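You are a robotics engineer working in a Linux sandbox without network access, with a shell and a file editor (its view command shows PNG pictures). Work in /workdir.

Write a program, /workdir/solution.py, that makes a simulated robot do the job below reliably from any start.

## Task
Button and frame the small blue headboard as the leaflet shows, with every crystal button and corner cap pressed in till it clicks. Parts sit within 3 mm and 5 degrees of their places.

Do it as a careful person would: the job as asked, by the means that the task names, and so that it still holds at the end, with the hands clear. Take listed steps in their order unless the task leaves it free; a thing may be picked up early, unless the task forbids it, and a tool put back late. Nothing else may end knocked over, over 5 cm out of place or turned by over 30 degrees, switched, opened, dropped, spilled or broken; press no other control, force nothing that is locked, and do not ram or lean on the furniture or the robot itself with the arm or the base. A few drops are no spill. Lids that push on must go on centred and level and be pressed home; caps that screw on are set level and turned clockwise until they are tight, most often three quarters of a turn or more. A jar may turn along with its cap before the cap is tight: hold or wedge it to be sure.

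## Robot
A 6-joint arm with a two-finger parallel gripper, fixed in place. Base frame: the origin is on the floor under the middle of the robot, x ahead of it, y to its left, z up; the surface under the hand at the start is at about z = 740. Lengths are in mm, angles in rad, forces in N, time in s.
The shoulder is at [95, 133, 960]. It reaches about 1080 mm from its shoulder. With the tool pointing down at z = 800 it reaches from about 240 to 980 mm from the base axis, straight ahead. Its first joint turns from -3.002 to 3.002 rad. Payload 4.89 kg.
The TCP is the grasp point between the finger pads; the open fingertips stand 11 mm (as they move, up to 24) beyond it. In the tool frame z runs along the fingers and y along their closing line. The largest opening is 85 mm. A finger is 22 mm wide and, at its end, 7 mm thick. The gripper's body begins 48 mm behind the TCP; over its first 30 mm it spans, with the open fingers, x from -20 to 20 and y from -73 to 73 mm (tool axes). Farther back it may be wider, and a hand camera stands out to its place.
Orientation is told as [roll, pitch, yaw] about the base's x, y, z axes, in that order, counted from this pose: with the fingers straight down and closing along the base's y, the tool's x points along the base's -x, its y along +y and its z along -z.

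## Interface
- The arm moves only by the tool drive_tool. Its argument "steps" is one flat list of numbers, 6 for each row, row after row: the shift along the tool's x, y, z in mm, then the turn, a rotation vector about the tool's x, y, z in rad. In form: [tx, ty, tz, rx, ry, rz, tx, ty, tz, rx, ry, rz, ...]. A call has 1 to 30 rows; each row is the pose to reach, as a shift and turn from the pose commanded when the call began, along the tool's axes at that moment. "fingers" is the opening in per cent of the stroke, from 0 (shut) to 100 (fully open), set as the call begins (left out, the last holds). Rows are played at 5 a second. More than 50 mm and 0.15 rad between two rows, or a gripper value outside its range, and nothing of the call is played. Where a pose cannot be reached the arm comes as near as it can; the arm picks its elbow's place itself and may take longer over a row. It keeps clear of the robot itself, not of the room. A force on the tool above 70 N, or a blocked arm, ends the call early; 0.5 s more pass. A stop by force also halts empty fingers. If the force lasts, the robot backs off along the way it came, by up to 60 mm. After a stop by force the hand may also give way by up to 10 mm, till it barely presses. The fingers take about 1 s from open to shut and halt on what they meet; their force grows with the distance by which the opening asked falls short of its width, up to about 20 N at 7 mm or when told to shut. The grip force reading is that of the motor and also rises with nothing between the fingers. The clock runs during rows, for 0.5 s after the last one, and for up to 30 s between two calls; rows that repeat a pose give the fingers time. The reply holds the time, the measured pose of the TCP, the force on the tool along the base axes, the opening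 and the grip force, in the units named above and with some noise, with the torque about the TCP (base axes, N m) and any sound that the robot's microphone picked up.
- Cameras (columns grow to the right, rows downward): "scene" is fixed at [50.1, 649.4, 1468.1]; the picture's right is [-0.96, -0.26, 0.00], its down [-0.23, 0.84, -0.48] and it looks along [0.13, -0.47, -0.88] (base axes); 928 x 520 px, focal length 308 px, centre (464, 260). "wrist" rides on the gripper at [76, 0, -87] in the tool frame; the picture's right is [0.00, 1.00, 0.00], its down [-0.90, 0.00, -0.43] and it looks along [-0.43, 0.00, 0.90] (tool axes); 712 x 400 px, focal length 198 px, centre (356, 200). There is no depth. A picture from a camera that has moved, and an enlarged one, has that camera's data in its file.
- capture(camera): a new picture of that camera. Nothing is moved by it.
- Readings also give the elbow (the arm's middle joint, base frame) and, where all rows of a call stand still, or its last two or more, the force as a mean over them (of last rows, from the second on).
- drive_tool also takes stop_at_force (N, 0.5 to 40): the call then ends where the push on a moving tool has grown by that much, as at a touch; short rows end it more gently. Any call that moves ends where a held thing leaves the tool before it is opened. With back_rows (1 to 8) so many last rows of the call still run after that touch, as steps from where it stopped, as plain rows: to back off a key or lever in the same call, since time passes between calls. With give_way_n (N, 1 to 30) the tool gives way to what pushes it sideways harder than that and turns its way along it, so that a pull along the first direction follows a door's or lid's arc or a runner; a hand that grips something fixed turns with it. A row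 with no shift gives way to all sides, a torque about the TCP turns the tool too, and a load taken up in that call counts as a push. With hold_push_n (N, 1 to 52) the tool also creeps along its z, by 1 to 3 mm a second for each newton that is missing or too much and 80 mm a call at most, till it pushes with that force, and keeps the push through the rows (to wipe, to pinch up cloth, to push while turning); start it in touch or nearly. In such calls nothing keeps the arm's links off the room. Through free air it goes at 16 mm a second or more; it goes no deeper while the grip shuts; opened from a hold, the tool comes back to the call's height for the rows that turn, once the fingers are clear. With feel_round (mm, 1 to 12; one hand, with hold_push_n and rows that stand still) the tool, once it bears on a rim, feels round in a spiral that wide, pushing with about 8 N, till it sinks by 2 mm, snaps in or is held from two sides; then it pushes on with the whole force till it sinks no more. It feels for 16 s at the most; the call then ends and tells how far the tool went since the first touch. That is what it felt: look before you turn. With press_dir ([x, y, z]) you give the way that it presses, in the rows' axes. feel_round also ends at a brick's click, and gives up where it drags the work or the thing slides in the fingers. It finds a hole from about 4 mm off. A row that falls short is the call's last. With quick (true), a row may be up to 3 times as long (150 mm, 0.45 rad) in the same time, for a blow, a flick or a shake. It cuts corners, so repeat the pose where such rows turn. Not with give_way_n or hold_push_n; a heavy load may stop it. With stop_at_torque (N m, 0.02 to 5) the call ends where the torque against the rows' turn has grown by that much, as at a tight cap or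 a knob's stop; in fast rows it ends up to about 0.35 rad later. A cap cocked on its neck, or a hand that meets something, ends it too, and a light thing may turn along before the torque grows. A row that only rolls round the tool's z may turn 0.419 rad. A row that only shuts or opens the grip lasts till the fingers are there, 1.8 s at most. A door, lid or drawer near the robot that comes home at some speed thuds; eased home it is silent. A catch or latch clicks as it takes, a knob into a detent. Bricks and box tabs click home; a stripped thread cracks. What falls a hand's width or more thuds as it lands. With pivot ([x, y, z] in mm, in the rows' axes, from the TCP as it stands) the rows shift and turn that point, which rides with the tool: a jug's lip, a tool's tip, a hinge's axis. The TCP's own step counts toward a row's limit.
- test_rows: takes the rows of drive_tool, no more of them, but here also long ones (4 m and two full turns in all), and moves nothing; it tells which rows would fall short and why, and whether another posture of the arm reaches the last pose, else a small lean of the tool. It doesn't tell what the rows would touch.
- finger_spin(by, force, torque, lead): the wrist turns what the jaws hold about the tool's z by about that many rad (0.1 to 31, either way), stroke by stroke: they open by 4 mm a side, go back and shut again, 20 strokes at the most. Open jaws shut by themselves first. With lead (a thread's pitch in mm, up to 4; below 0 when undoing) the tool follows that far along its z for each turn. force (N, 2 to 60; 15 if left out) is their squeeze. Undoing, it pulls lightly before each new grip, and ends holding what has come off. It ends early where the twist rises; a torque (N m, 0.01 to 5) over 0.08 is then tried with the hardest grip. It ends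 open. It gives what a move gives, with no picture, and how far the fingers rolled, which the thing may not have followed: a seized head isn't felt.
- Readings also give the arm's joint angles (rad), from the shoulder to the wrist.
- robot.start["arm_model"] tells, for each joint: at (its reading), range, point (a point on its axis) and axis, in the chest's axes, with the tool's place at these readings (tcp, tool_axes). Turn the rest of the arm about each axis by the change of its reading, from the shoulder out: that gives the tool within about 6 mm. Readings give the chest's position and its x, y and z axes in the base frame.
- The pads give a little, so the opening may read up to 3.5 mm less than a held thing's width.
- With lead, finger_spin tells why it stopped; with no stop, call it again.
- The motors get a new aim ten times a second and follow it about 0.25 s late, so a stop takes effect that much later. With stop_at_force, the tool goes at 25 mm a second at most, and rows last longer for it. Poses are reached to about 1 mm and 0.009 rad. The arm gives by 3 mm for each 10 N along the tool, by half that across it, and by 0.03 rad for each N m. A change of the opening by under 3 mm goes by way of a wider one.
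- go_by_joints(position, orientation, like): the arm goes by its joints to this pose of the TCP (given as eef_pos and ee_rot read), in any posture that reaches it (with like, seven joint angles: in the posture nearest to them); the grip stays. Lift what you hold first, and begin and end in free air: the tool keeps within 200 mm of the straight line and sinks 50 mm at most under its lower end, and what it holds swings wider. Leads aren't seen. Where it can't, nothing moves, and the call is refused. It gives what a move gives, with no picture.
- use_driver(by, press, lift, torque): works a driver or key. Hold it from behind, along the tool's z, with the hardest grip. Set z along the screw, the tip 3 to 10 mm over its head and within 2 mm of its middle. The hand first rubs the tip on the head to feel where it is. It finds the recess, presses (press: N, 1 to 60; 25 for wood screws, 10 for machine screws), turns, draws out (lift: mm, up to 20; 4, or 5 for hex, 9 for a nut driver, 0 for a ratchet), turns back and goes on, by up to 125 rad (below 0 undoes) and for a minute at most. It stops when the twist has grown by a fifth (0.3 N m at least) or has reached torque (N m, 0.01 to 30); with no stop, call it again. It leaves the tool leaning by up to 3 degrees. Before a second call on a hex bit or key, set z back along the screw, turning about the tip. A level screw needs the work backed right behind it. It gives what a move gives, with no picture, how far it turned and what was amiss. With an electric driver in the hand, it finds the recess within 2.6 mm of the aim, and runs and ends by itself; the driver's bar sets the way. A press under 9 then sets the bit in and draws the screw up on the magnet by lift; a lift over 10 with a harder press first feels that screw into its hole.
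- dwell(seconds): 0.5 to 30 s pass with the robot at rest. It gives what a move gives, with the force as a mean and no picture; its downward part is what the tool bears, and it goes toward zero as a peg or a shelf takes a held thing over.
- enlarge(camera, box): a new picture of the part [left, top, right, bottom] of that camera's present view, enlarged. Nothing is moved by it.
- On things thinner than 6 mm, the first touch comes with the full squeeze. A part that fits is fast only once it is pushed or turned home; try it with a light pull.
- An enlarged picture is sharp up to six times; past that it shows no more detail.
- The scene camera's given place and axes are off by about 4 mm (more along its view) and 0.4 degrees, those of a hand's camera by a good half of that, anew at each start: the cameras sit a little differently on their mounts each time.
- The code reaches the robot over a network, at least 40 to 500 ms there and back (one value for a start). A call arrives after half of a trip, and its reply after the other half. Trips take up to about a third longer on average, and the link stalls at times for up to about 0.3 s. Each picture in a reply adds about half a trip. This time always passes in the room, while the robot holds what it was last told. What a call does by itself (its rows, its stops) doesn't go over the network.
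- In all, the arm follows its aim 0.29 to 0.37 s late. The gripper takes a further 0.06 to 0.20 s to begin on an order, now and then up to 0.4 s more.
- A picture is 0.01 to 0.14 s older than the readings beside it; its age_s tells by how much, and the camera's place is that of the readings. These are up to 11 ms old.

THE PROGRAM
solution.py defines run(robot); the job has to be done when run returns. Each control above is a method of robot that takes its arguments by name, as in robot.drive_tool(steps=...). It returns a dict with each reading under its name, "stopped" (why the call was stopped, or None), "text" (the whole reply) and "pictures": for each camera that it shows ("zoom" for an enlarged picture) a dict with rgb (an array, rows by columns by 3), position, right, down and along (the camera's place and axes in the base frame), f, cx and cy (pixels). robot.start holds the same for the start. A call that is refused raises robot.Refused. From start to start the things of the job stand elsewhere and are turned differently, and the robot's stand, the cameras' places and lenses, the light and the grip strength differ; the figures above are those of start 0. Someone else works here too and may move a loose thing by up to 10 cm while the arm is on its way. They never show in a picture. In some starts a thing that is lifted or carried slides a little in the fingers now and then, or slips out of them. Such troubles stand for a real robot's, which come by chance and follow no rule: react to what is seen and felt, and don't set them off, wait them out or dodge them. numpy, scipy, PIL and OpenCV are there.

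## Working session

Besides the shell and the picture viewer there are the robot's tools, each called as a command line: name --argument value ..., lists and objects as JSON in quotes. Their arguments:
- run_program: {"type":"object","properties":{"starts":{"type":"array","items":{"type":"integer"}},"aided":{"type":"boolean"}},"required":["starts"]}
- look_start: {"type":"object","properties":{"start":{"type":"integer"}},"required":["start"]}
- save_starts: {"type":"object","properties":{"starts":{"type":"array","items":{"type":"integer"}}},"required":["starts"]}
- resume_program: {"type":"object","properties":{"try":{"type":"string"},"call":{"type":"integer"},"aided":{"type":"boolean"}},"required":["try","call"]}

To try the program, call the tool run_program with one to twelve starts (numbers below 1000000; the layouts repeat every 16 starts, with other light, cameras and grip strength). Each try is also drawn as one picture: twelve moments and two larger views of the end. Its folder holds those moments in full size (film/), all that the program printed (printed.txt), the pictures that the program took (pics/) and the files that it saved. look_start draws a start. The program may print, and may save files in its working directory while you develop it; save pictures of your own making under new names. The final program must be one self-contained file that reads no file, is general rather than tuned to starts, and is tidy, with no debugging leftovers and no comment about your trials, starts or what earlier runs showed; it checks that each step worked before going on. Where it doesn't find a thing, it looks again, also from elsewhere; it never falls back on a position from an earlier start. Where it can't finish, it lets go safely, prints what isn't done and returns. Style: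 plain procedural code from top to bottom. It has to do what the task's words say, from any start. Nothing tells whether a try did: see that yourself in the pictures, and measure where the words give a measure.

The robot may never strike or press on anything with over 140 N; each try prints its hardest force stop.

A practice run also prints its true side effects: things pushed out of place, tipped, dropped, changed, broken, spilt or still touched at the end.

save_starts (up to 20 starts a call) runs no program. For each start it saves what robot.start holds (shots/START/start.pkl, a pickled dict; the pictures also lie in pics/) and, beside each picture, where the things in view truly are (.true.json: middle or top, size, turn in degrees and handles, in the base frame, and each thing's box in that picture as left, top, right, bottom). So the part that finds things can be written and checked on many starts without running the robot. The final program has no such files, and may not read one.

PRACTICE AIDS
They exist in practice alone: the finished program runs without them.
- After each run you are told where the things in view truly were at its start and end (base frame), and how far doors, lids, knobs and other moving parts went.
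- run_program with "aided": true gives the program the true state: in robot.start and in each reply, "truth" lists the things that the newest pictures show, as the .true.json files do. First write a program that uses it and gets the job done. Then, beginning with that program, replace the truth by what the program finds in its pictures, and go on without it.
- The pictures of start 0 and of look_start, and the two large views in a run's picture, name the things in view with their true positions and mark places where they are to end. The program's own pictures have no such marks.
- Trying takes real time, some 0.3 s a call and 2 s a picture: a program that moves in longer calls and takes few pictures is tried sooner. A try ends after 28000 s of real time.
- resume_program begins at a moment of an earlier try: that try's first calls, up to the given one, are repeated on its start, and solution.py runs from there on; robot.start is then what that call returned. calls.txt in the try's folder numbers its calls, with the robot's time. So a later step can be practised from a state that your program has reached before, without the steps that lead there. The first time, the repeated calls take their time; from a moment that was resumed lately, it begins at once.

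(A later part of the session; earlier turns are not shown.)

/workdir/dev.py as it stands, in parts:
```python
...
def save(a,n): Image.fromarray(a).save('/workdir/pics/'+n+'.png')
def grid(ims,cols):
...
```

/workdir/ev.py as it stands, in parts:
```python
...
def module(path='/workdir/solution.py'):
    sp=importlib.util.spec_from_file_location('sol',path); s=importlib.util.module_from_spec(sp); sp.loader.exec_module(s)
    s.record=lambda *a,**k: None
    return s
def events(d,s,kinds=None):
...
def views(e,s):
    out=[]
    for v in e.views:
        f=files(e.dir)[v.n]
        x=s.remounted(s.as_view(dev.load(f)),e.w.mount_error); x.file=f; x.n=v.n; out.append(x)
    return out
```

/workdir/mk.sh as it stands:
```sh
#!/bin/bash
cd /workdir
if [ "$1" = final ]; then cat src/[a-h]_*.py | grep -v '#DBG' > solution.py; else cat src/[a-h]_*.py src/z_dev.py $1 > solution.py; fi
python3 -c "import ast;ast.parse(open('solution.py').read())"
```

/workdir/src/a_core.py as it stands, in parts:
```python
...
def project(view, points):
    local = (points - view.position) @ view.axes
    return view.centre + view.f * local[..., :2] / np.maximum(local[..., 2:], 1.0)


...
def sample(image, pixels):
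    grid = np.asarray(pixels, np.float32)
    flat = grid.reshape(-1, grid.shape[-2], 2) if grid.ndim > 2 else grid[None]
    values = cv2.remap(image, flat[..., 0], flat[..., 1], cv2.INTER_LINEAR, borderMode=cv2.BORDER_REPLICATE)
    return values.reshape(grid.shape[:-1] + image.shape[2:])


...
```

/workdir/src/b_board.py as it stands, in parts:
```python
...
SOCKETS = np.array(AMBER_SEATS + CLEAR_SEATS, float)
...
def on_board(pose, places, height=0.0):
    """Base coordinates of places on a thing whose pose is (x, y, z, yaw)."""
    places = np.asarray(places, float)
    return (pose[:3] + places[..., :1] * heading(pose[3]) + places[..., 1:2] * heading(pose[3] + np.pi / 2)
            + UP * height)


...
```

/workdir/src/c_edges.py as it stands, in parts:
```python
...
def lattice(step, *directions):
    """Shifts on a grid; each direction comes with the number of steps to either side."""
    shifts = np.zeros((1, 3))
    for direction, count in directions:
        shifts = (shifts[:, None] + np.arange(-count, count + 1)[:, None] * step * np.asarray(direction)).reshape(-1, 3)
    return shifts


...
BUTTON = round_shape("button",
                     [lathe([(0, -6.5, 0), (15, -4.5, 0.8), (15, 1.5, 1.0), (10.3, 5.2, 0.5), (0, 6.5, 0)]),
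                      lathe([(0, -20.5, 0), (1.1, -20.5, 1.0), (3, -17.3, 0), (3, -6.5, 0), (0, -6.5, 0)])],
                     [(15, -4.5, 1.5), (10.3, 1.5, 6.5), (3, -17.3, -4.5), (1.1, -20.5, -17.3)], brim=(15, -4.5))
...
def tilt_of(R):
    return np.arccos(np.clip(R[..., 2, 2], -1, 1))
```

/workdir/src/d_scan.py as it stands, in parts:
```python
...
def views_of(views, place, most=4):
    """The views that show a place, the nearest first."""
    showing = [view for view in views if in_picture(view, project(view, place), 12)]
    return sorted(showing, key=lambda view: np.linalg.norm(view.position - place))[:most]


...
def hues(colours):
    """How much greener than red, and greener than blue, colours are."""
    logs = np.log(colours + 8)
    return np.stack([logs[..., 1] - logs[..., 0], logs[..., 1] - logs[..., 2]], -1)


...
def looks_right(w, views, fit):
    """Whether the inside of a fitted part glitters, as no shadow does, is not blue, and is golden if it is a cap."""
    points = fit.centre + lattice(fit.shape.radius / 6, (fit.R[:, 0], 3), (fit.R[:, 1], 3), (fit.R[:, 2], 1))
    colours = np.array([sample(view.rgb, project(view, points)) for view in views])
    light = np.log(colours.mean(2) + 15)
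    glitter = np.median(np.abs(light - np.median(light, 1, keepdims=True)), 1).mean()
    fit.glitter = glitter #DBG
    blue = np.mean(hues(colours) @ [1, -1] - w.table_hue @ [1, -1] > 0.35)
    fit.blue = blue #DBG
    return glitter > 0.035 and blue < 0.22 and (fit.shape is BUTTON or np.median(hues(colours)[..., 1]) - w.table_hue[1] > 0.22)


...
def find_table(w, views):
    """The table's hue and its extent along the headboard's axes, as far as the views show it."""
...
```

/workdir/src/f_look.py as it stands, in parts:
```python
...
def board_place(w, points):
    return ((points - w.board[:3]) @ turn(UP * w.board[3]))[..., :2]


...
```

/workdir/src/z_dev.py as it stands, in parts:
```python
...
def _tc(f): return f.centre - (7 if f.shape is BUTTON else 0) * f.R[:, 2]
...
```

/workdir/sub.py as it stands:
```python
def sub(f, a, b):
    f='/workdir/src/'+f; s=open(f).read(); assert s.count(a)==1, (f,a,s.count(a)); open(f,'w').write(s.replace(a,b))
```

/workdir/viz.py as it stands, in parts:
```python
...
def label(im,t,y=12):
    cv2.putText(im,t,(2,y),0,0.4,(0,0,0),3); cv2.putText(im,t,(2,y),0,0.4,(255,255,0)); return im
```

```bash
cd /workdir && cat src/h_act.py src/z_dev.py; cat lg.py ev.py bs.py bl.py
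```

```text
# ---------------------------------------------------------------- picking and laying down

def touch(w, p, R, force, step=3.0):
    """Go straight towards a pose till the tool meets the given force."""
    move(w, p, R, step, rest=0, stop_at_force=force)


def sink(w, p, R, force):
    """Lower the tool to a pose; where it meets a push, go on from where that has shifted it as long as it gains."""
    touch(w, p, R, force, 2.5)
    for _ in range(4):
        level = w.p[2]
        if not (w.reply["stopped"] and holding(w)) or level < p[2] + 3:
            return
        touch(w, np.r_[w.p[:2], p[2]], w.R, 1.5 * force, 2.5)
        note('    sink', (level - p[2]).round(1), (w.p - p).round(1), w.force) #DBG
        if w.p[2] > level - 1:
            return


def holding(w):
    """Whether the part is still between the fingers."""
    if w.held and (w.opening < w.held.width - 6 or "left the tool" in (w.reply["stopped"] or "")):
        note('SLIPPED', w.held.shape.name, w.p.round(), w.opening, w.reply['stopped']) #DBG
        w.held, w.lost = None, True
    return w.held is not None


def held_part(w):
    return SimpleNamespace(shape=w.held.shape, colour=w.held.colour, centre=w.p + w.R @ w.held.offset, R=w.R @ w.held.R,
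                           match=0.6, checked=False)


def let_go(w):
    """Open the fingers a little and draw the hand back."""
    set_fingers(w, max(w.opening, 20) + 9)
    w.held = None
    move(w, w.p - w.R[:, 2] * 32 + UP * 8, step=10)


def pick(w, part, grasp):
    """Take a part and lift it. Tells whether it is in the fingers."""
    p, R = grasp.p, grasp.R
    if not travel(w, p - R[:, 2] * 50, R, grasp.opening):
        return False
    settle(w, p - R[:, 2] * 50, R)
    view = photo(w, part.centre, 5 if part.shape.drums else 3)
    slides = [R[:, 1], unit(np.cross(R[:, 1], view.position - part.centre))]
    seen = refine([view], part, slides if part.shape.drums else slides[:1], [], (1.0, 0.5, 0.25))
    note('  hover', round(seen.match, 2), ((seen.centre - part.centre) @ R).round(1)) #DBG
    record('hover', w, part=part, views=[view]) #DBG
    if seen.match < 0.25:
        return False
    shift = np.clip(seen.centre - part.centre, -2.5, 2.5) * [1, 1, 0]
    p, part.centre = p + shift, part.centre + shift
    settle(w, p - R[:, 2] * 24, R)
    touch(w, p, R, 4, 4.0)
    if not w.reply["stopped"]:
        settle(w, p, R)
    note('  down', ((w.p - p) @ R).round(1), w.force, bool(w.reply['stopped'])) #DBG
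    if np.linalg.norm(w.p - p) < 4:
        set_fingers(w, 0)
        note('  grip', w.opening, w.force) #DBG
        if w.opening > 9:
            w.held = held_by(part, w.p, w.R)
            w.held.offset[1] = 0.0
            w.held.width = w.opening
            w.held.square = not grasp.rough and abs(w.opening - part.shape.width) < 2
            w.loose = [other for other in w.loose if other is not part]
            move(w, w.p + UP * np.clip(w.table + 57 + part.shape.foot - part.centre[2], 25, 55), step=12)
            return holding(w)
        set_fingers(w, grasp.opening)
    move(w, p - R[:, 2] * 50, R, step=12)
    return False


def lay_down(w):
    """Lay the held part on a free place of the table."""
    for _ in range(3):
        plan = plan_laying(w, w.held)
        if not plan:
            break
        note('  lay', board_place(w, plan.p).round(), 'tilt', np.degrees(tilt_of(plan.orientation)).round(), 'lean', np.degrees(np.arccos(-plan.R[2,2])).round()) #DBG
        there = travel(w, plan.p + UP * 50, plan.R)
        if there and holding(w):
            settle(w, plan.p + UP * 14, plan.R, 12)
        if there and holding(w):
            touch(w, plan.p, plan.R, 2.5, 2.0)
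        if not holding(w):
            return
        if there:
            part = held_part(w)
            let_go(w)
            w.loose.append(part)
            return
        note_miss(w, plan.p)
    raise Trouble("there is no free place to lay a part down")


# ---------------------------------------------------------------- fitting a part

def check_hold(w, job):
    """See how a round part sits in the fingers. Tells whether it was made out, and is of the right colour.
    One picture says little of depth, so the part is taken to have slid only downwards unless that fits clearly worse."""
    part = held_part(w)
    views = [photo(w, part.centre - UP * 8, 4)]
    x, y, z = w.R.T
    fit = best_shift(views, part.shape, part.centre, part.R, lattice(0.6, (UP, 12), (y, 3)), 0.5)
    fit = refine(views, fit, [UP, y], [], (0.6, 0.3, 0.15))
    turned = [best_shift(views, part.shape, part.centre + y * (y @ (fit.centre - part.centre)), turn(y * pitch) @ part.R,
                         lattice(0.8, (x, 9), (z, 9)), 0.5) for pitch in np.arange(-7, 8) * 0.07]
    turned = [refine(views, other, w.R.T, [y], (0.6, 0.3, 0.15)) for other in sorted(turned, key=lambda other: -other.match)[:3]]
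    turned = max(turned, key=lambda other: other.match)
    note('  hold?', round(fit.match, 2), round(turned.match, 2)) if turned.match > 1.1 * fit.match else None #DBG
    fit = turned if turned.match > 1.18 * fit.match else fit
    record('hold', w, part=part, views=views, job=job) #DBG
    report_hold(w, part, fit, views[0], job) #DBG
    if fit.match < 0.35:
        return False
    w.held.offset, w.held.R = (fit.centre - w.p) @ w.R * [1, 0, 1], w.R.T @ fit.R
    if part.shape is BUTTON:
        w.held.colour = colour_of(w, views, fit) or w.held.colour
    return w.held.colour == job.colour


def insert(w, job):
    """Carry the held part to its place and lower it in. Tells whether it went in."""
    for nudge in job.nudges:
        plan = plan_placing(w, w.held, job, all_solids(w))
        if not plan:
            return False
        p, R = tool_for(w.held, job.centre, plan.orientation)
        if not (travel(w, p + UP * (job.entry + 20), R) and holding(w)):
            return False
        if job.shape.drums:
            if not check_hold(w, job):
                return False
            plan = plan_placing(w, w.held, job, all_solids(w))
            if not plan:
                return False
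        p, R = tool_for(w.held, job.centre + job.R[:, :2] @ nudge, plan.orientation)
        if Rotation.from_matrix(w.R.T @ R).magnitude() > 0.2:
            travel(w, p + UP * (job.entry + 20), R)
        settle(w, p + UP * (job.entry + 4), R, 10)
        if holding(w):
            sink(w, p + UP * plan.stop, R, 5 if job.shape.drums else 7)
        if not holding(w):
            return False
        height = held_part(w).centre[2] - job.centre[2]
        note('  insert', nudge, 'height', height.round(1), 'stop', plan.stop, w.force, bool(w.reply['stopped']), w.clicked, 'lean', np.degrees(np.arccos(-R[2,2])).round()) #DBG
        if height < (job.entry - 5 if job.shape.drums else plan.stop + 6):
            return True
        move(w, w.p + UP * (job.entry + 10 - height), step=6)
        if not holding(w):
            return False
    return False


def press_home(w, job):
    """Look whether the part stands in its place, and press it with the shut fingers. Tells whether it is home."""
    top = job.centre + UP * job.top
    pose = pose_above(w, lambda R: top + UP * 45 - R[:, 2] * tip_reach(0), top, bearing(-w.R[:, 0]), 20)
    if not (pose and travel(w, *pose, opening=0)):
        return False
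    R = pose[1]
    if job.shape.drums:
        view = photo(w, job.centre, 5)
        fit = best_shift([view], job.shape, job.centre + UP * 5, job.R, lattice(0.8, (UP, 8), (R[:, 1], 2)), 0.6)
        fit = refine([view], fit, [UP, R[:, 1]], [], (0.5, 0.25))
        record('seated', w, job=job, views=[view]) #DBG
        note('  seated', round(fit.match, 2), (fit.centre - job.centre).round(1)) #DBG
        if fit.match < 0.25:
            return False
    p = top - R[:, 2] * tip_reach(0)
    for force in (14, 26, 36) if job.shape.drums else (8, 16):
        settle(w, p + UP * 16, R)
        touch(w, p - UP * 14, R, force, 2.5)
        height, pressed = w.p[2] - p[2], bool(w.reply["stopped"])
        note('  press', force, 'height', height.round(1), w.force, pressed, w.clicked) #DBG
        home = pressed and -3.5 < height < 2.5
        if not pressed or home and (w.clicked or not job.shape.drums):
            break
    move(w, p + UP * 45, R, step=15)
    return home and (w.clicked or height < 0.8 or not job.shape.drums)


def suits(part, job):
    return part.shape is job.shape and part.colour in (job.colour, None)


def next_part(w, job, doubt):
    """The listed part that is most likely to do; in doubt also one whose colour was only seen from afar."""
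    def rank(part):
        return 2.0 * (part.colour != job.colour) + 0.1 * tilt_of(part.R) + 0.25 * misses_at(w, part.centre) - part.match

    parts = [part for part in w.loose if suits(part, job) or doubt and part.shape is job.shape and not part.checked]
    return min(parts, key=rank, default=None)


def in_the_way(w, part, job):
    """The loose part that keeps the hand from the best grasp of another one, or None."""
    grasp = plan_grasp(w, part, standing_solids(w), job)
    others = [other for other in w.loose if other is not part and misses_at(w, other.centre) < 3]
    if not (grasp and others):
        return None
    rooms = [clearance(w, grasp.p[None], grasp.R[None], grasp.opening, solids_of([other]))[0] for other in others]
    return others[np.argmin(rooms)] if min(rooms) < 1.5 else None


def on_the_place(w, job):
    """A loose part that lies where the job's part is to go, or None."""
    span = job.centre + np.linspace(-1, 1, 15)[:, None] * job.R[:, 0] * job.shape.radius
    for part in w.loose:
        if part.centre[2] > w.table + 25 and min(distance_to(piece, span).min() for piece in solids_of([part])) < 22:
            return part


def push_out(w, part, stroke):
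    """Slide a part along with the shut fingers."""
    note_miss(w, part.centre, stroke.R)
    if not travel(w, stroke.start + UP * 50, stroke.R, 0):
        return
    settle(w, stroke.start + UP * 34, stroke.R)
    touch(w, stroke.start, stroke.R, 4, 4.0)
    note('  push', board_place(w, stroke.start).round(), board_place(w, stroke.goal).round(), (w.p - stroke.start).round(1), bool(w.reply['stopped'])) #DBG
    if not w.reply["stopped"]:
        touch(w, stroke.goal, stroke.R, 7, 4.0)
        note('  pushed', (w.p - stroke.goal).round(1), bool(w.reply['stopped'])) #DBG
        way = unit(stroke.goal - stroke.start)
        part.centre = part.centre + way * max(0, (w.p - part.centre) @ way + part.shape.radius + 10)
        move(w, w.p - way * 4, stroke.R)
    move(w, w.p + UP * 50, stroke.R, step=12)


def move_aside(w, part):
    """Put a part elsewhere on the table, with whatever grasp there is, or else push it into the open."""
    solids = all_solids(w, part)
    grasp = plan_grasp(w, part, solids) or plan_grasp(w, part, solids, rough=True)
    stroke = plan_push(w, part) if part.shape.drums and (not grasp or misses_at(w, part.centre) % 3 == 2) else None
    if stroke:
        push_out(w, part, stroke)
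    elif grasp and pick(w, part, grasp):
        lay_down(w)
    else:
        note_miss(w, part.centre, grasp and grasp.R)


def fit_part(w, job):
    """Find a part for a place and fit it there, whatever way it lies."""
    surveys = w.surveys
    for _ in range(40):
        part = next_part(w, job, w.surveys > surveys)
        if w.lost or part is None:
            if w.surveys > surveys + 4:
                break
            w.lost = False
            survey(w)
            continue
        stray = on_the_place(w, job)
        part = look_closely(w, stray or part)
        if part is None or not (stray or suits(part, job)):
            continue
        if not suits(part, job):
            move_aside(w, part)
            continue
        grasp = plan_grasp(w, part, all_solids(w, part), job if part.colour == job.colour else None)
        report_grasp(w, part, grasp) #DBG
        if grasp is None:
            other = in_the_way(w, part, job)
            other = look_closely(w, other) if other else part
            if other:
                move_aside(w, other)
            continue
        if not pick(w, part, grasp):
            note_miss(w, part.centre, grasp.R)
            continue
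        w.clicked = False
        if grasp.direct and w.held.square and insert(w, job):
            let_go(w)
            if press_home(w, job):
                w.fixed.append(job)
                return
            w.lost = True
        elif holding(w):
            lay_down(w)
    raise Trouble(f"no {job.name} could be fitted")


def list_jobs(w):
    """The leaflet's steps in their order. Entry is how far above home a part meets its socket or dowel."""
    ring = [(0, 0), (0, 0)] + [tuple(1.8 * heading(angle)[:2]) for angle in np.arange(5) * 2 * np.pi / 5]
    line = [(along, 0) for along in (0, 1.3, -1.3, 2.8, -2.8, 4.5, -4.5)]

    def job(shape, colour, place, yaw, height, top, entry):
        return SimpleNamespace(name=f"{colour or ''} {shape.name}".strip(), shape=shape, colour=colour, top=top, entry=entry,
                               centre=on_board(w.board, place, height - SOCKET_HEIGHT), R=turn(UP * (w.board[3] + yaw)),
                               nudges=ring if shape.drums else line)

    return ([job(BUTTON, "amber", seat, 0, 34.5, 6.5, 14) for seat in AMBER_SEATS]
            + [job(BUTTON, "clear", seat, 0, 34.5, 6.5, 14) for seat in CLEAR_SEATS]
            + [job(LONG_RAIL, None, (0, v), 0, 24, 12, 34) for v in (111, -111)]
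            + [job(SHORT_RAIL, None, (u, 0), np.pi / 2, 24, 12, 22) for u in (-156, 156)]
            + [job(CAP, None, dowel, 0, 44.5, 8.5, 10) for dowel in DOWELS])


def withdraw(w):
    """Set down whatever is still held, and take the open hand up and away from the work."""
    if holding(w):
        touch(w, np.r_[w.p[:2], w.table + 20], w.R, 3)
        let_go(w)
    if w.board is not None:
        travel(w, on_board(w.board, (0, -130), 230), hand(w.board[3] + np.pi / 2), 85)


def run(robot):
    w = begin(robot)
    try:
        find_board(w)
        survey(w)
        for job in list_jobs(w):
            note('JOB', len(w.fixed), job.name, w.reply['clock']) #DBG
            fit_part(w, job)
        print("The headboard is buttoned and framed.")
    except (Trouble, robot.Refused) as trouble:
        print(f"Not finished: {trouble}; {len(w.fixed)} of 18 parts are fitted.")
    withdraw(w)


import time as _time, pickle as _pickle
_truth = {}
_t0 = _time.time()
def note(*a):
    print(*[str(x).replace('np.float64','') for x in a], flush=True)
class _Spy:
    def __init__(s, robot): s.r = robot; s.start = robot.start; s.Refused = robot.Refused; s.n = 0
    def __getattr__(s, name):
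        f = getattr(s.r, name)
        def call(**k):
            r = f(**k); s.n += 1
            if r.get('truth'):
                _truth['now'] = r['truth']; _truth.setdefault('all', []).extend(r['truth'])
            t = r['text']
            if 'heard' in t and 'snap' not in t: note('   HEARD', [l for l in t.split('\n') if 'heard' in l])
            if r['stopped'] and 'as much as was asked' not in r['stopped']: note('   STOP', s.n, r['stopped'][:100])
            return r
        return call
def _tc(f): return f.centre - (7 if f.shape is BUTTON else 0) * f.R[:, 2]
def _desc(w, f, pool):
    s = '%s%s %s t%d m%.2f' % ((f.colour or '?')[:2] if f.shape is BUTTON else '', f.shape.name[:3], board_place(w, f.centre).round().astype(int), np.degrees(tilt_of(f.R)), f.match)
    pool = [t for t in pool if any(k in t['name'] for k in ('crystal', 'cap', 'rail'))]
    if pool:
        t = min(pool[::-1], key=lambda t: np.linalg.norm(_tc(f) - t['centre'])); e = _tc(f) - t['centre']
        bad = np.linalg.norm(e) > 4 or abs(np.degrees(tilt_of(f.R)) - t['tilt']) > 12 or f.shape.name[:3] not in t['name'] or (f.colour or '') not in t['name']
        s += (' FALSE' if np.linalg.norm(e) > 15 else ' WRONG(%s t%d %s)' % (t['name'][:6], t['tilt'], e.round(1))) if bad else ' e%s' % e.round(1)
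    return s
def report_survey(w):
    pool = _truth.pop('all', [])
    note('SURVEY call', w.robot.n, 'table', w.table_low, w.table_high, 'holder', w.holder and board_place(w, w.holder.centre).round(), 'leaflet', w.leaflet and board_place(w, w.leaflet.centre).round())
    for f in w.loose: note('   ', _desc(w, f, pool), 'g%.2f b%.2f f%.2f' % (getattr(f, 'glitter', 0), getattr(f, 'blue', 0), getattr(f, 'free', 0)))
def report_look(w, part, found):
    pool = _truth.pop('all', [])
    note(' look', w.robot.n, board_place(w, part.centre).round(), ' | '.join(_desc(w, f, pool) for f in found))
def report_grasp(w, part, g):
    note('  grasp', g and ('direct' if g.direct else 'aside', 'lean %d T %d open %d room %.1f' % (np.degrees(np.arccos(min(1, -g.R[2, 2]))), np.degrees(np.arccos(np.clip(-g.R[:, 2] @ part.R[:, 2], -1, 1))), g.opening, g.room)))
def report_hold(w, part, fit, view, job):
    note('  hold', w.robot.n, round(fit.match, 2), ((fit.centre - part.centre) @ w.R).round(1), np.degrees((fit.R[:, 2] - part.R[:, 2]) @ w.R).round(1), _desc(w, SimpleNamespace(**vars(fit), colour=part.colour), _truth.get('now', [])).split(' ', 1)[1])
class _P(_pickle.Pickler):
    def persistent_id(s, o):
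        if isinstance(o, SimpleNamespace):
            if hasattr(o, 'rgb') and hasattr(o, 'n'): return ('view', o.n, o.truth)
            for k in ('BUTTON', 'CAP', 'LONG_RAIL', 'SHORT_RAIL', 'HOLDER', 'LEAFLET'):
                if o is globals()[k]: return ('shape', k)
def record(kind, w, **more):
    with open('events.pkl', 'ab') as f:
        _P(f).dump(dict(kind=kind, n=w.robot.n, w=SimpleNamespace(**{k: v for k, v in vars(w).items() if k not in ('robot', 'reply')}), **more))
_run = run
def run(robot):
    _run(_Spy(robot)); note('real', round(_time.time() - _t0), 'cpu', round(_time.process_time())); print(' ' * 3000 + 'end')
import sys,re
# print only jobs that did not go the plain way
for d in sys.argv[1:]:
    print('=====',d)
    t=open(d+'/printed.txt').read().replace('.'*3000,'').replace(' '*3000,'')
    jobs=re.split(r'(?m)^(?=JOB)',t)
    def short(j):
        out=[]
        for l in j.split('\n'):
            if re.match(r'    \S+ \[.* g\d',l):
                if not ('WRONG' in l or ('FALSE' in l and not re.search(r'cap .* m(0\.[89]|1)',l))): continue
                l=re.sub(r' f0.00','',l)
            if l.startswith('  down') and 'False' in l: continue
            if l.startswith('  hover') and float(l.split()[1])>0.5: continue
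            if l.startswith('  seated') and float(l.split()[1])>0.7: continue
            if l.startswith('  press') and re.search(r'height -?0\.',l) and l.endswith('True True'): continue
            l=re.sub(r' +',' ',l).replace('[ ','[')
            if l.startswith(' grip'): l=l.split('[')[0]
            if l.strip(): out.append(l[:170])
        return '\n'.join(out)
    print(short(jobs[0][jobs[0].find('SURVEY'):]))
    for j in jobs[1:]:
        n=lambda k: len(re.findall(k,j))
        if n('  grasp')>1 or n('  insert')!=1 or n('  press')!=1 or n('SURVEY|WRONG|SLIP|HEARD|STOP|travel|NOT |Not fin')or n('sink')>1 or n(r'  down.*True'): print(short(j))
import pickle, glob, numpy as np, dev, importlib.util, os
from types import SimpleNamespace
def module(path='/workdir/solution.py'):
    sp=importlib.util.spec_from_file_location('sol',path); s=importlib.util.module_from_spec(sp); sp.loader.exec_module(s)
    s.record=lambda *a,**k: None
    return s
def events(d,s,kinds=None):
    class U(pickle.Unpickler):
        def persistent_load(self,p):
            return getattr(s,p[1]) if p[0]=='shape' else SimpleNamespace(n=p[1],truth=p[2])
    f=open(d+'/events.pkl','rb')
    while True:
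        try: e=U(f).load()
        except EOFError: return
        if kinds and e['kind'] not in kinds: continue
        e=SimpleNamespace(**e); e.dir=d; e.w.robot=SimpleNamespace(n=e.n)
        e.truth={}
        for v in e.views:
            for t in v.truth or []: e.truth[(t['name'],tuple(np.round(t['centre'])))]=t
        e.truth=list(e.truth.values())
        yield e
import functools
@functools.cache
def files(d):
    calls=[int(l.split()[0]) for l in open(d+'/calls.txt') if l.split()[-1] in ('enlarge','capture')]
    fs=sorted([f for f in glob.glob(d+'/pics/*.png') if not os.path.basename(f).startswith('000_')],key=lambda f:int(os.path.basename(f).split('_')[0]))
    assert len(fs)==len(calls),(len(fs),len(calls))
    return dict(zip(calls,fs))
def views(e,s):
    out=[]
    for v in e.views:
        f=files(e.dir)[v.n]
        x=s.remounted(s.as_view(dev.load(f)),e.w.mount_error); x.file=f; x.n=v.n; out.append(x)
    return out
import ev, dev, viz, numpy as np, sys, time, glob, resource
np.set_printoptions(precision=1,suppress=True)
s=ev.module()
for d in sys.argv[1:]:
  for e in list(ev.events(d,s,['survey'])):
    V=ev.views(e,s); w=e.w; t0=time.process_time()
    it=iter(V); s.look_from=lambda *a: [v for v in [next(it,None)] if v]; s.report_survey=lambda w:None
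    s.survey(w)
    print(d,e.n,len(V),'t',round(time.process_time()-t0),'MB',resource.getrusage(0).ru_maxrss//1000)
    F=w.loose
    for f in F:
        r=s._desc(w,f,e.truth)
        if 'WRONG' in r or 'FALSE' in r and not (f.shape is s.CAP and f.match>0.8): print('    ',r,'g%.2f'%getattr(f,'glitter',0))
    for t in e.truth:
        c=np.array(t['centre'])
        if min(np.linalg.norm(s._tc(f)-c) for f in F+w.fixed)>10: print('  MISSED',t['name'],s.board_place(w,c).round(),t['tilt'])
    del V,it
import ev, dev, viz, numpy as np, sys, glob, time
np.set_printoptions(precision=1,suppress=True)
s=ev.module(); half=int(sys.argv[1]); rng=np.random.default_rng(0); n=0; T=0; ms=[]; fm=[]
for d in sorted(glob.glob('runs/01[1-9]_start*'))[half::2]:
  last=None
  for e in ev.events(d,s,['look']):
    pool=[t for t in e.truth if 'rail' not in t['name'] and np.linalg.norm((t['centre']-e.part.centre)[:2])<25]
    if not pool: continue
    t=min(pool,key=lambda t:np.linalg.norm(t['centre']-e.part.centre))
    if t['tilt']<10 and rng.random()>0.12 or last==t['centre'] and rng.random()>0.2: continue
    last=t['centre']
    V=ev.views(e,s); w=e.w; part=e.part; t0=time.process_time()
    places, searched = s.search_grid(w, s.board_place(w, part.centre), (50, 50))
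    found = s.find_round_parts(w, V, places, searched & (np.linalg.norm((places - part.centre)[..., :2], axis=-1) < 50), 6)
    T+=time.process_time()-t0; n+=1
    f=min(found,key=lambda f:np.linalg.norm(f.centre-t['centre']),default=None)
    r=s._desc(w,f,[t]) if f else 'NONE WRONG'
    ms.append(f.match if f else 0)
    if 'WRONG' in r or 'FALSE' in r or f.match<0.5: print(d,e.n,r)
print(n,T/n,np.percentile(ms,[5,20,50]).round(2).tolist())
```

```bash
cd /workdir && pkill -f mon.txt; ls runs | tail -30; nproc; cat viz.py dev.py | head -80; (python3 bs.py runs/012_start9 runs/012_start0 > o0 2>&1 &  python3 bs.py runs/012_start11 runs/012_start13 > o1 2>&1; wait); cat o0 o1
```

```text
004_start3
005_start3
006_start3
007_start15
008_start10
008_start13
008_start2
008_start8
009_start16
009_start20
009_start22
009_start25
009_start27
009_start28
010_start1
010_start7
011_start10
011_start2
011_start4
011_start6
011_start7
011_start8
012_start0
012_start11
012_start13
012_start14
012_start3
012_start4
012_start5
012_start9
2
import numpy as np, cv2
def overlay(s,vw,fit,size=170,zoom=1.0,col=(255,0,255),im=None,centre=None):
    c=s.project(vw,fit.centre if centre is None else centre)
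    M=np.array([[zoom,0,size/2-c[0]*zoom],[0,zoom,size/2-c[1]*zoom]])
    if im is None:
        im=cv2.warpAffine(vw.rgb,M,(size,size),flags=cv2.INTER_CUBIC).clip(0,255).astype(np.uint8)
    local,n,l=s.visible_edges(vw,fit.shape,fit.centre,fit.R)
    px=(vw.centre+vw.f*local[:,:2]/local[:,2:])*zoom+M[:,2]
    for p in px: cv2.circle(im,(int(p[0]*16),int(p[1]*16)),14,col,-1,cv2.LINE_AA,4)
    return im
def label(im,t,y=12):
    cv2.putText(im,t,(2,y),0,0.4,(0,0,0),3); cv2.putText(im,t,(2,y),0,0.4,(255,255,0)); return im
import numpy as np, cv2, json, pickle, glob, os
from PIL import Image
def load(png):
    d=json.load(open(png[:-4]+'.json'))
    p={k:(np.array(v,float) if isinstance(v,list) else v) for k,v in d.items()}
    p['rgb']=np.array(Image.open(png).convert('RGB'))
    return p
def project(pic,P):
    d=np.array(P,float)-pic['position']
    z=d@pic['along']
    return np.stack([pic['cx']+pic['f']*(d@pic['right'])/z,pic['cy']+pic['f']*(d@pic['down'])/z],-1)
def ortho(pic,o,ang,w,h,z,res=1.0):
    c,s=np.cos(ang),np.sin(ang)
    u,v=np.meshgrid((np.arange(w)-w/2)*res,-(np.arange(h)-h/2)*res)
    P=np.stack([o[0]+c*u-s*v,o[1]+s*u+c*v,np.full(u.shape,z)],-1)
    q=project(pic,P).astype(np.float32)
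    return cv2.remap(pic['rgb'],q[...,0],q[...,1],cv2.INTER_LINEAR)
def save(a,n): Image.fromarray(a).save('/workdir/pics/'+n+'.png')
def grid(ims,cols):
    h=max(i.shape[0] for i in ims); w=max(i.shape[1] for i in ims)
    rows=(len(ims)+cols-1)//cols
    W=np.zeros((rows*h,cols*w,3),np.uint8)
    for k,i in enumerate(ims):
        if i.ndim==2: i=np.dstack([i]*3)
        W[k//cols*h:k//cols*h+i.shape[0],k%cols*w:k%cols*w+i.shape[1]]=i
    return W
runs/012_start9 46 17 t 85 MB 331
     cap [-112  172] t0 m0.68 FALSE g0.23
     cap [ 0 52] t180 m0.53 FALSE g0.33
     ?but [-608  161] t136 m0.38 FALSE g0.08
     ?but [-612 -152] t154 m0.31 FALSE g0.07
     clbut [345 143] t50 m0.30 FALSE g0.06
runs/012_start0 46 17 t 95 MB 344
     cap [ 1 53] t180 m0.52 FALSE g0.33
     cap [-32   2] t89 m0.48 FALSE g0.34
     clbut [-608  192] t20 m0.32 FALSE g0.09
runs/012_start11 46 17 t 82 MB 333
     cap [ 0 53] t180 m0.54 FALSE g0.34
     cap [-32   1] t180 m0.50 FALSE g0.46
     cap [31 -2] t180 m0.47 FALSE g0.44
     ?but [-610  170] t154 m0.34 FALSE g0.07
runs/012_start13 46 17 t 93 MB 354
     cap [ 0 52] t180 m0.53 FALSE g0.33
     cap [-32   1] t180 m0.50 FALSE g0.37
     ?but [-422 -167] t180 m0.49 FALSE g0.20
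     cap [32 -3] t180 m0.49 FALSE g0.53
     ?but [-451  -75] t180 m0.46 FALSE g0.23
     ?but [-597  204] t101 m0.36 FALSE g0.15
     clbut [330 131] t15 m0.33 FALSE g0.06
```

```bash
cd /workdir && cat > q9.py <<'E'
import ev, dev, viz, numpy as np, sys
s=ev.module(); ims=[]
for d,places in (('runs/012_start9',[(-112,172),(-608,161),(345,143)]),('runs/012_start13',[(-422,-167),(-451,-75),(330,131)])):
    e=next(ev.events(d,s,['survey'])); V=ev.views(e,s); w=e.w
    for pl in places:
        P=s.on_board(w.board,pl,-20)
        for v in s.views_of(V,P,3):
            c=s.project(v,P); import cv2
            M=np.array([[1.5,0,110-c[0]*1.5],[0,1.5,110-c[1]*1.5]])
            ims.append(viz.label(cv2.warpAffine(v.rgb,M,(220,220)).clip(0,255).astype(np.uint8),d[-7:]+str(pl)))
        while len(ims)%3: ims.append(np.zeros((220,220,3),np.uint8))
dev.save(dev.grid(ims,6),'fa')
E
python3 q9.py
```

```text
(no output)
```

View /workdir/pics/fa.png

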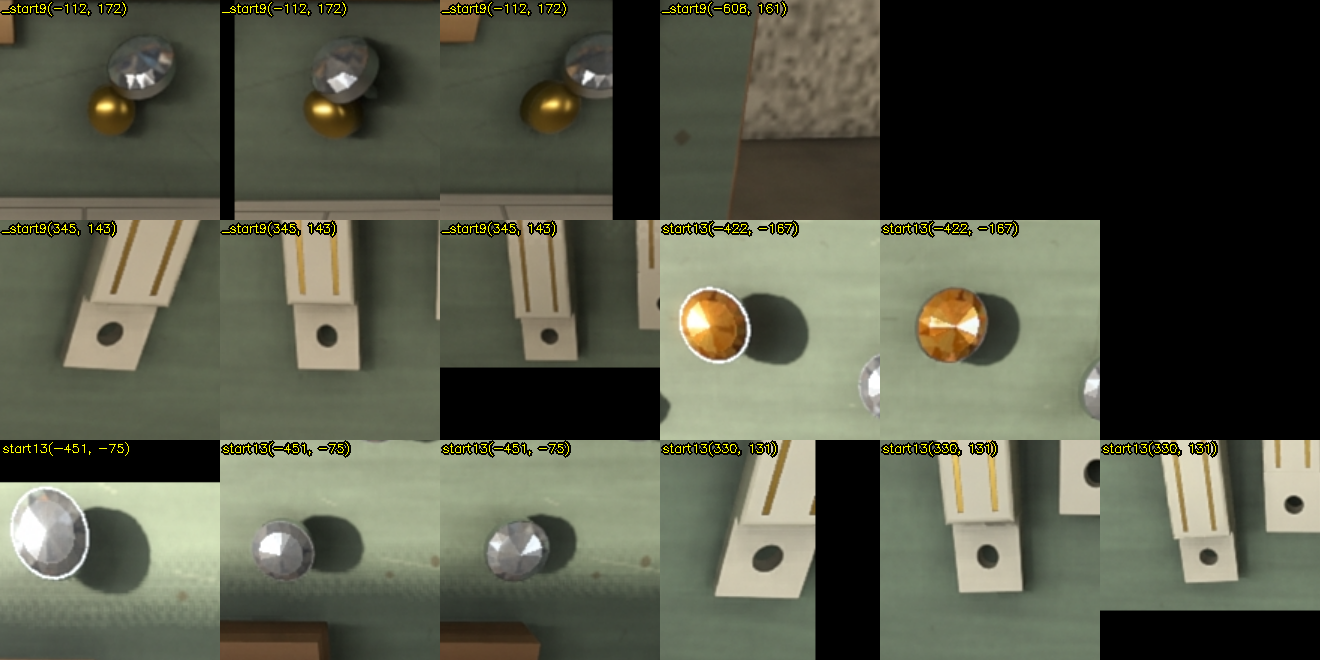

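```bash
cd /workdir && cat > q9.py <<'E'
import ev, dev, viz, numpy as np, sys, glob
np.set_printoptions(precision=2,suppress=True)
s=ev.module()
def stat(w,V,c,R,shape):
    pts=c+s.lattice(shape.radius/6,(R[:,0],3),(R[:,1],3),(R[:,2],1))
    col=np.array([s.sample(v.rgb,s.project(v,pts)) for v in V])
    h=s.hues(col)-w.table_hue
    return np.median(h[...,0]), np.median(h[...,1]), np.mean((np.abs(h[...,0])<0.07)&(np.abs(h[...,1])<0.13))
from collections import defaultdict
D=defaultdict(list)
for d in sorted(glob.glob('runs/01[1-9]_start*')):
  for e in ev.events(d,s,['look']):
    p=e.part
    pool=[t for t in e.truth if 'rail' not in t['name'] and np.linalg.norm((t['centre']-s._tc(p)))<5 and abs(t['tilt']-np.degrees(s.tilt_of(p.R)))<20]
    if not pool: continue
    t=pool[0]
    V=ev.views(e,s)
    D[(t['name'][:5],'up' if t['tilt']<20 else 'side' if t['tilt']<120 else 'down')].append(stat(e.w,V,p.centre,p.R,p.shape))
for k,v in sorted(D.items()):
    v=np.array(v); print(k,len(v),'min',v.min(0),'med',np.median(v,0),'max',v.max(0))
for d,places in (('runs/012_start9',[(-608,161),(345,143)]),('runs/012_start13',[(-422,-167),(-451,-75),(330,131)])):
    e=next(ev.events(d,s,['survey'])); V=ev.views(e,s); w=e.w; s.find_table(w,V)
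    for pl in places:
        P=s.on_board(w.board,pl,-21.5)
        print(pl,np.array(stat(w,s.views_of(V,P,3),P,np.eye(3),s.BUTTON)),w.table_hue)
E
python3 q9.py
```

```text
('amber', 'down') 2 min [-0.12 -0.1   0.04] med [-0.12 -0.09  0.07] max [-0.12 -0.08  0.1 ]
('amber', 'side') 6 min [-0.54 -0.11  0.  ] med [-0.33  0.37  0.1 ] max [-0.09  0.91  0.24]
('amber', 'up') 47 min [-0.53  0.51  0.  ] med [-0.51  0.76  0.  ] max [-0.44  0.87  0.05]
('clear', 'down') 7 min [-0.09 -0.16  0.09] med [-0.08 -0.13  0.1 ] max [-0.06 -0.05  0.27]
('clear', 'side') 24 min [-0.12 -0.16  0.01] med [-0.1  -0.11  0.07] max [-0.04 -0.1   0.43]
('clear', 'up') 69 min [-0.11 -0.19  0.  ] med [-0.07 -0.15  0.  ] max [-0.04 -0.12  0.29]
('corne', 'up') 24 min [-0.34  0.62  0.  ] med [-0.3   0.68  0.  ] max [-0.28  0.74  0.09]
(-608, 161) [-0.14 -0.02  0.  ] [0.06 0.19]
(345, 143) [-0.14 -0.02  0.05] [0.06 0.19]
(-422, -167) [-0.02  0.    0.77] [0.06 0.16]
(-451, -75) [ 0.03 -0.02  0.9 ] [0.06 0.16]
(330, 131) [-0.09 -0.05  0.1 ] [0.06 0.16]
```

```bash
cd /workdir && python3 - <<'E'
from sub import sub
sub('d_scan.py','''    """Whether the inside of a fitted part glitters, as no shadow does, is not blue, and is golden if it is a cap."""
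    points = fit.centre + lattice(fit.shape.radius / 6, (fit.R[:, 0], 3), (fit.R[:, 1], 3), (fit.R[:, 2], 1))
    colours = np.array([sample(view.rgb, project(view, points)) for view in views])
    light = np.log(colours.mean(2) + 15)
    glitter = np.median(np.abs(light - np.median(light, 1, keepdims=True)), 1).mean()
    fit.glitter = glitter #DBG
    blue = np.mean(hues(colours) @ [1, -1] - w.table_hue @ [1, -1] > 0.35)
    fit.blue = blue #DBG
    return glitter > 0.035 and blue < 0.22 and (fit.shape is BUTTON or np.median(hues(colours)[..., 1]) - w.table_hue[1] > 0.22)
''','''    """Whether a fitted part glitters, is neither table nor cloth, and if it is a cap, is golden and not a socket."""
    points = fit.centre + lattice(fit.shape.radius / 6, (fit.R[:, 0], 3), (fit.R[:, 1], 3), (fit.R[:, 2], 1))
    colours = np.array([sample(view.rgb, project(view, points)) for view in views])
    light, hue = np.log(colours.mean(2) + 15), hues(colours) - w.table_hue
    glitter = np.median(np.abs(light - np.median(light, 1, keepdims=True)), 1).mean()
    table, cloth = np.all(np.abs(hue) < [0.07, 0.13], -1).mean(), np.mean(hue @ [1, -1] > 0.35)
    fit.glitter, fit.blue = glitter, cloth #DBG
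    if glitter < 0.035 or table > 0.62 or cloth > 0.22:
        return False
    from_sockets = np.linalg.norm(board_place(w, fit.centre) - SOCKETS, axis=1).min()
    return fit.shape is BUTTON or np.median(hue[..., 1]) > 0.22 and from_sockets > 7
''')
E
./mk.sh; (python3 bs.py runs/012_start9 runs/012_start0 > o0 2>&1 &  python3 bs.py runs/012_start11 runs/012_start13 > o1 2>&1; wait); cat o0 o1
```

```text
runs/012_start9 46 17 t 85 MB 331
     cap [-112  172] t0 m0.68 FALSE g0.23
     ?but [-608  161] t136 m0.38 FALSE g0.08
     ?but [-612 -152] t154 m0.31 FALSE g0.07
     clbut [345 143] t50 m0.30 FALSE g0.06
runs/012_start0 46 17 t 88 MB 362
     clbut [-608  192] t20 m0.32 FALSE g0.09
runs/012_start11 46 17 t 80 MB 332
     ?but [-610  170] t154 m0.34 FALSE g0.07
runs/012_start13 46 17 t 85 MB 354
     ?but [-597  204] t101 m0.36 FALSE g0.15
     clbut [330 131] t15 m0.33 FALSE g0.06
```

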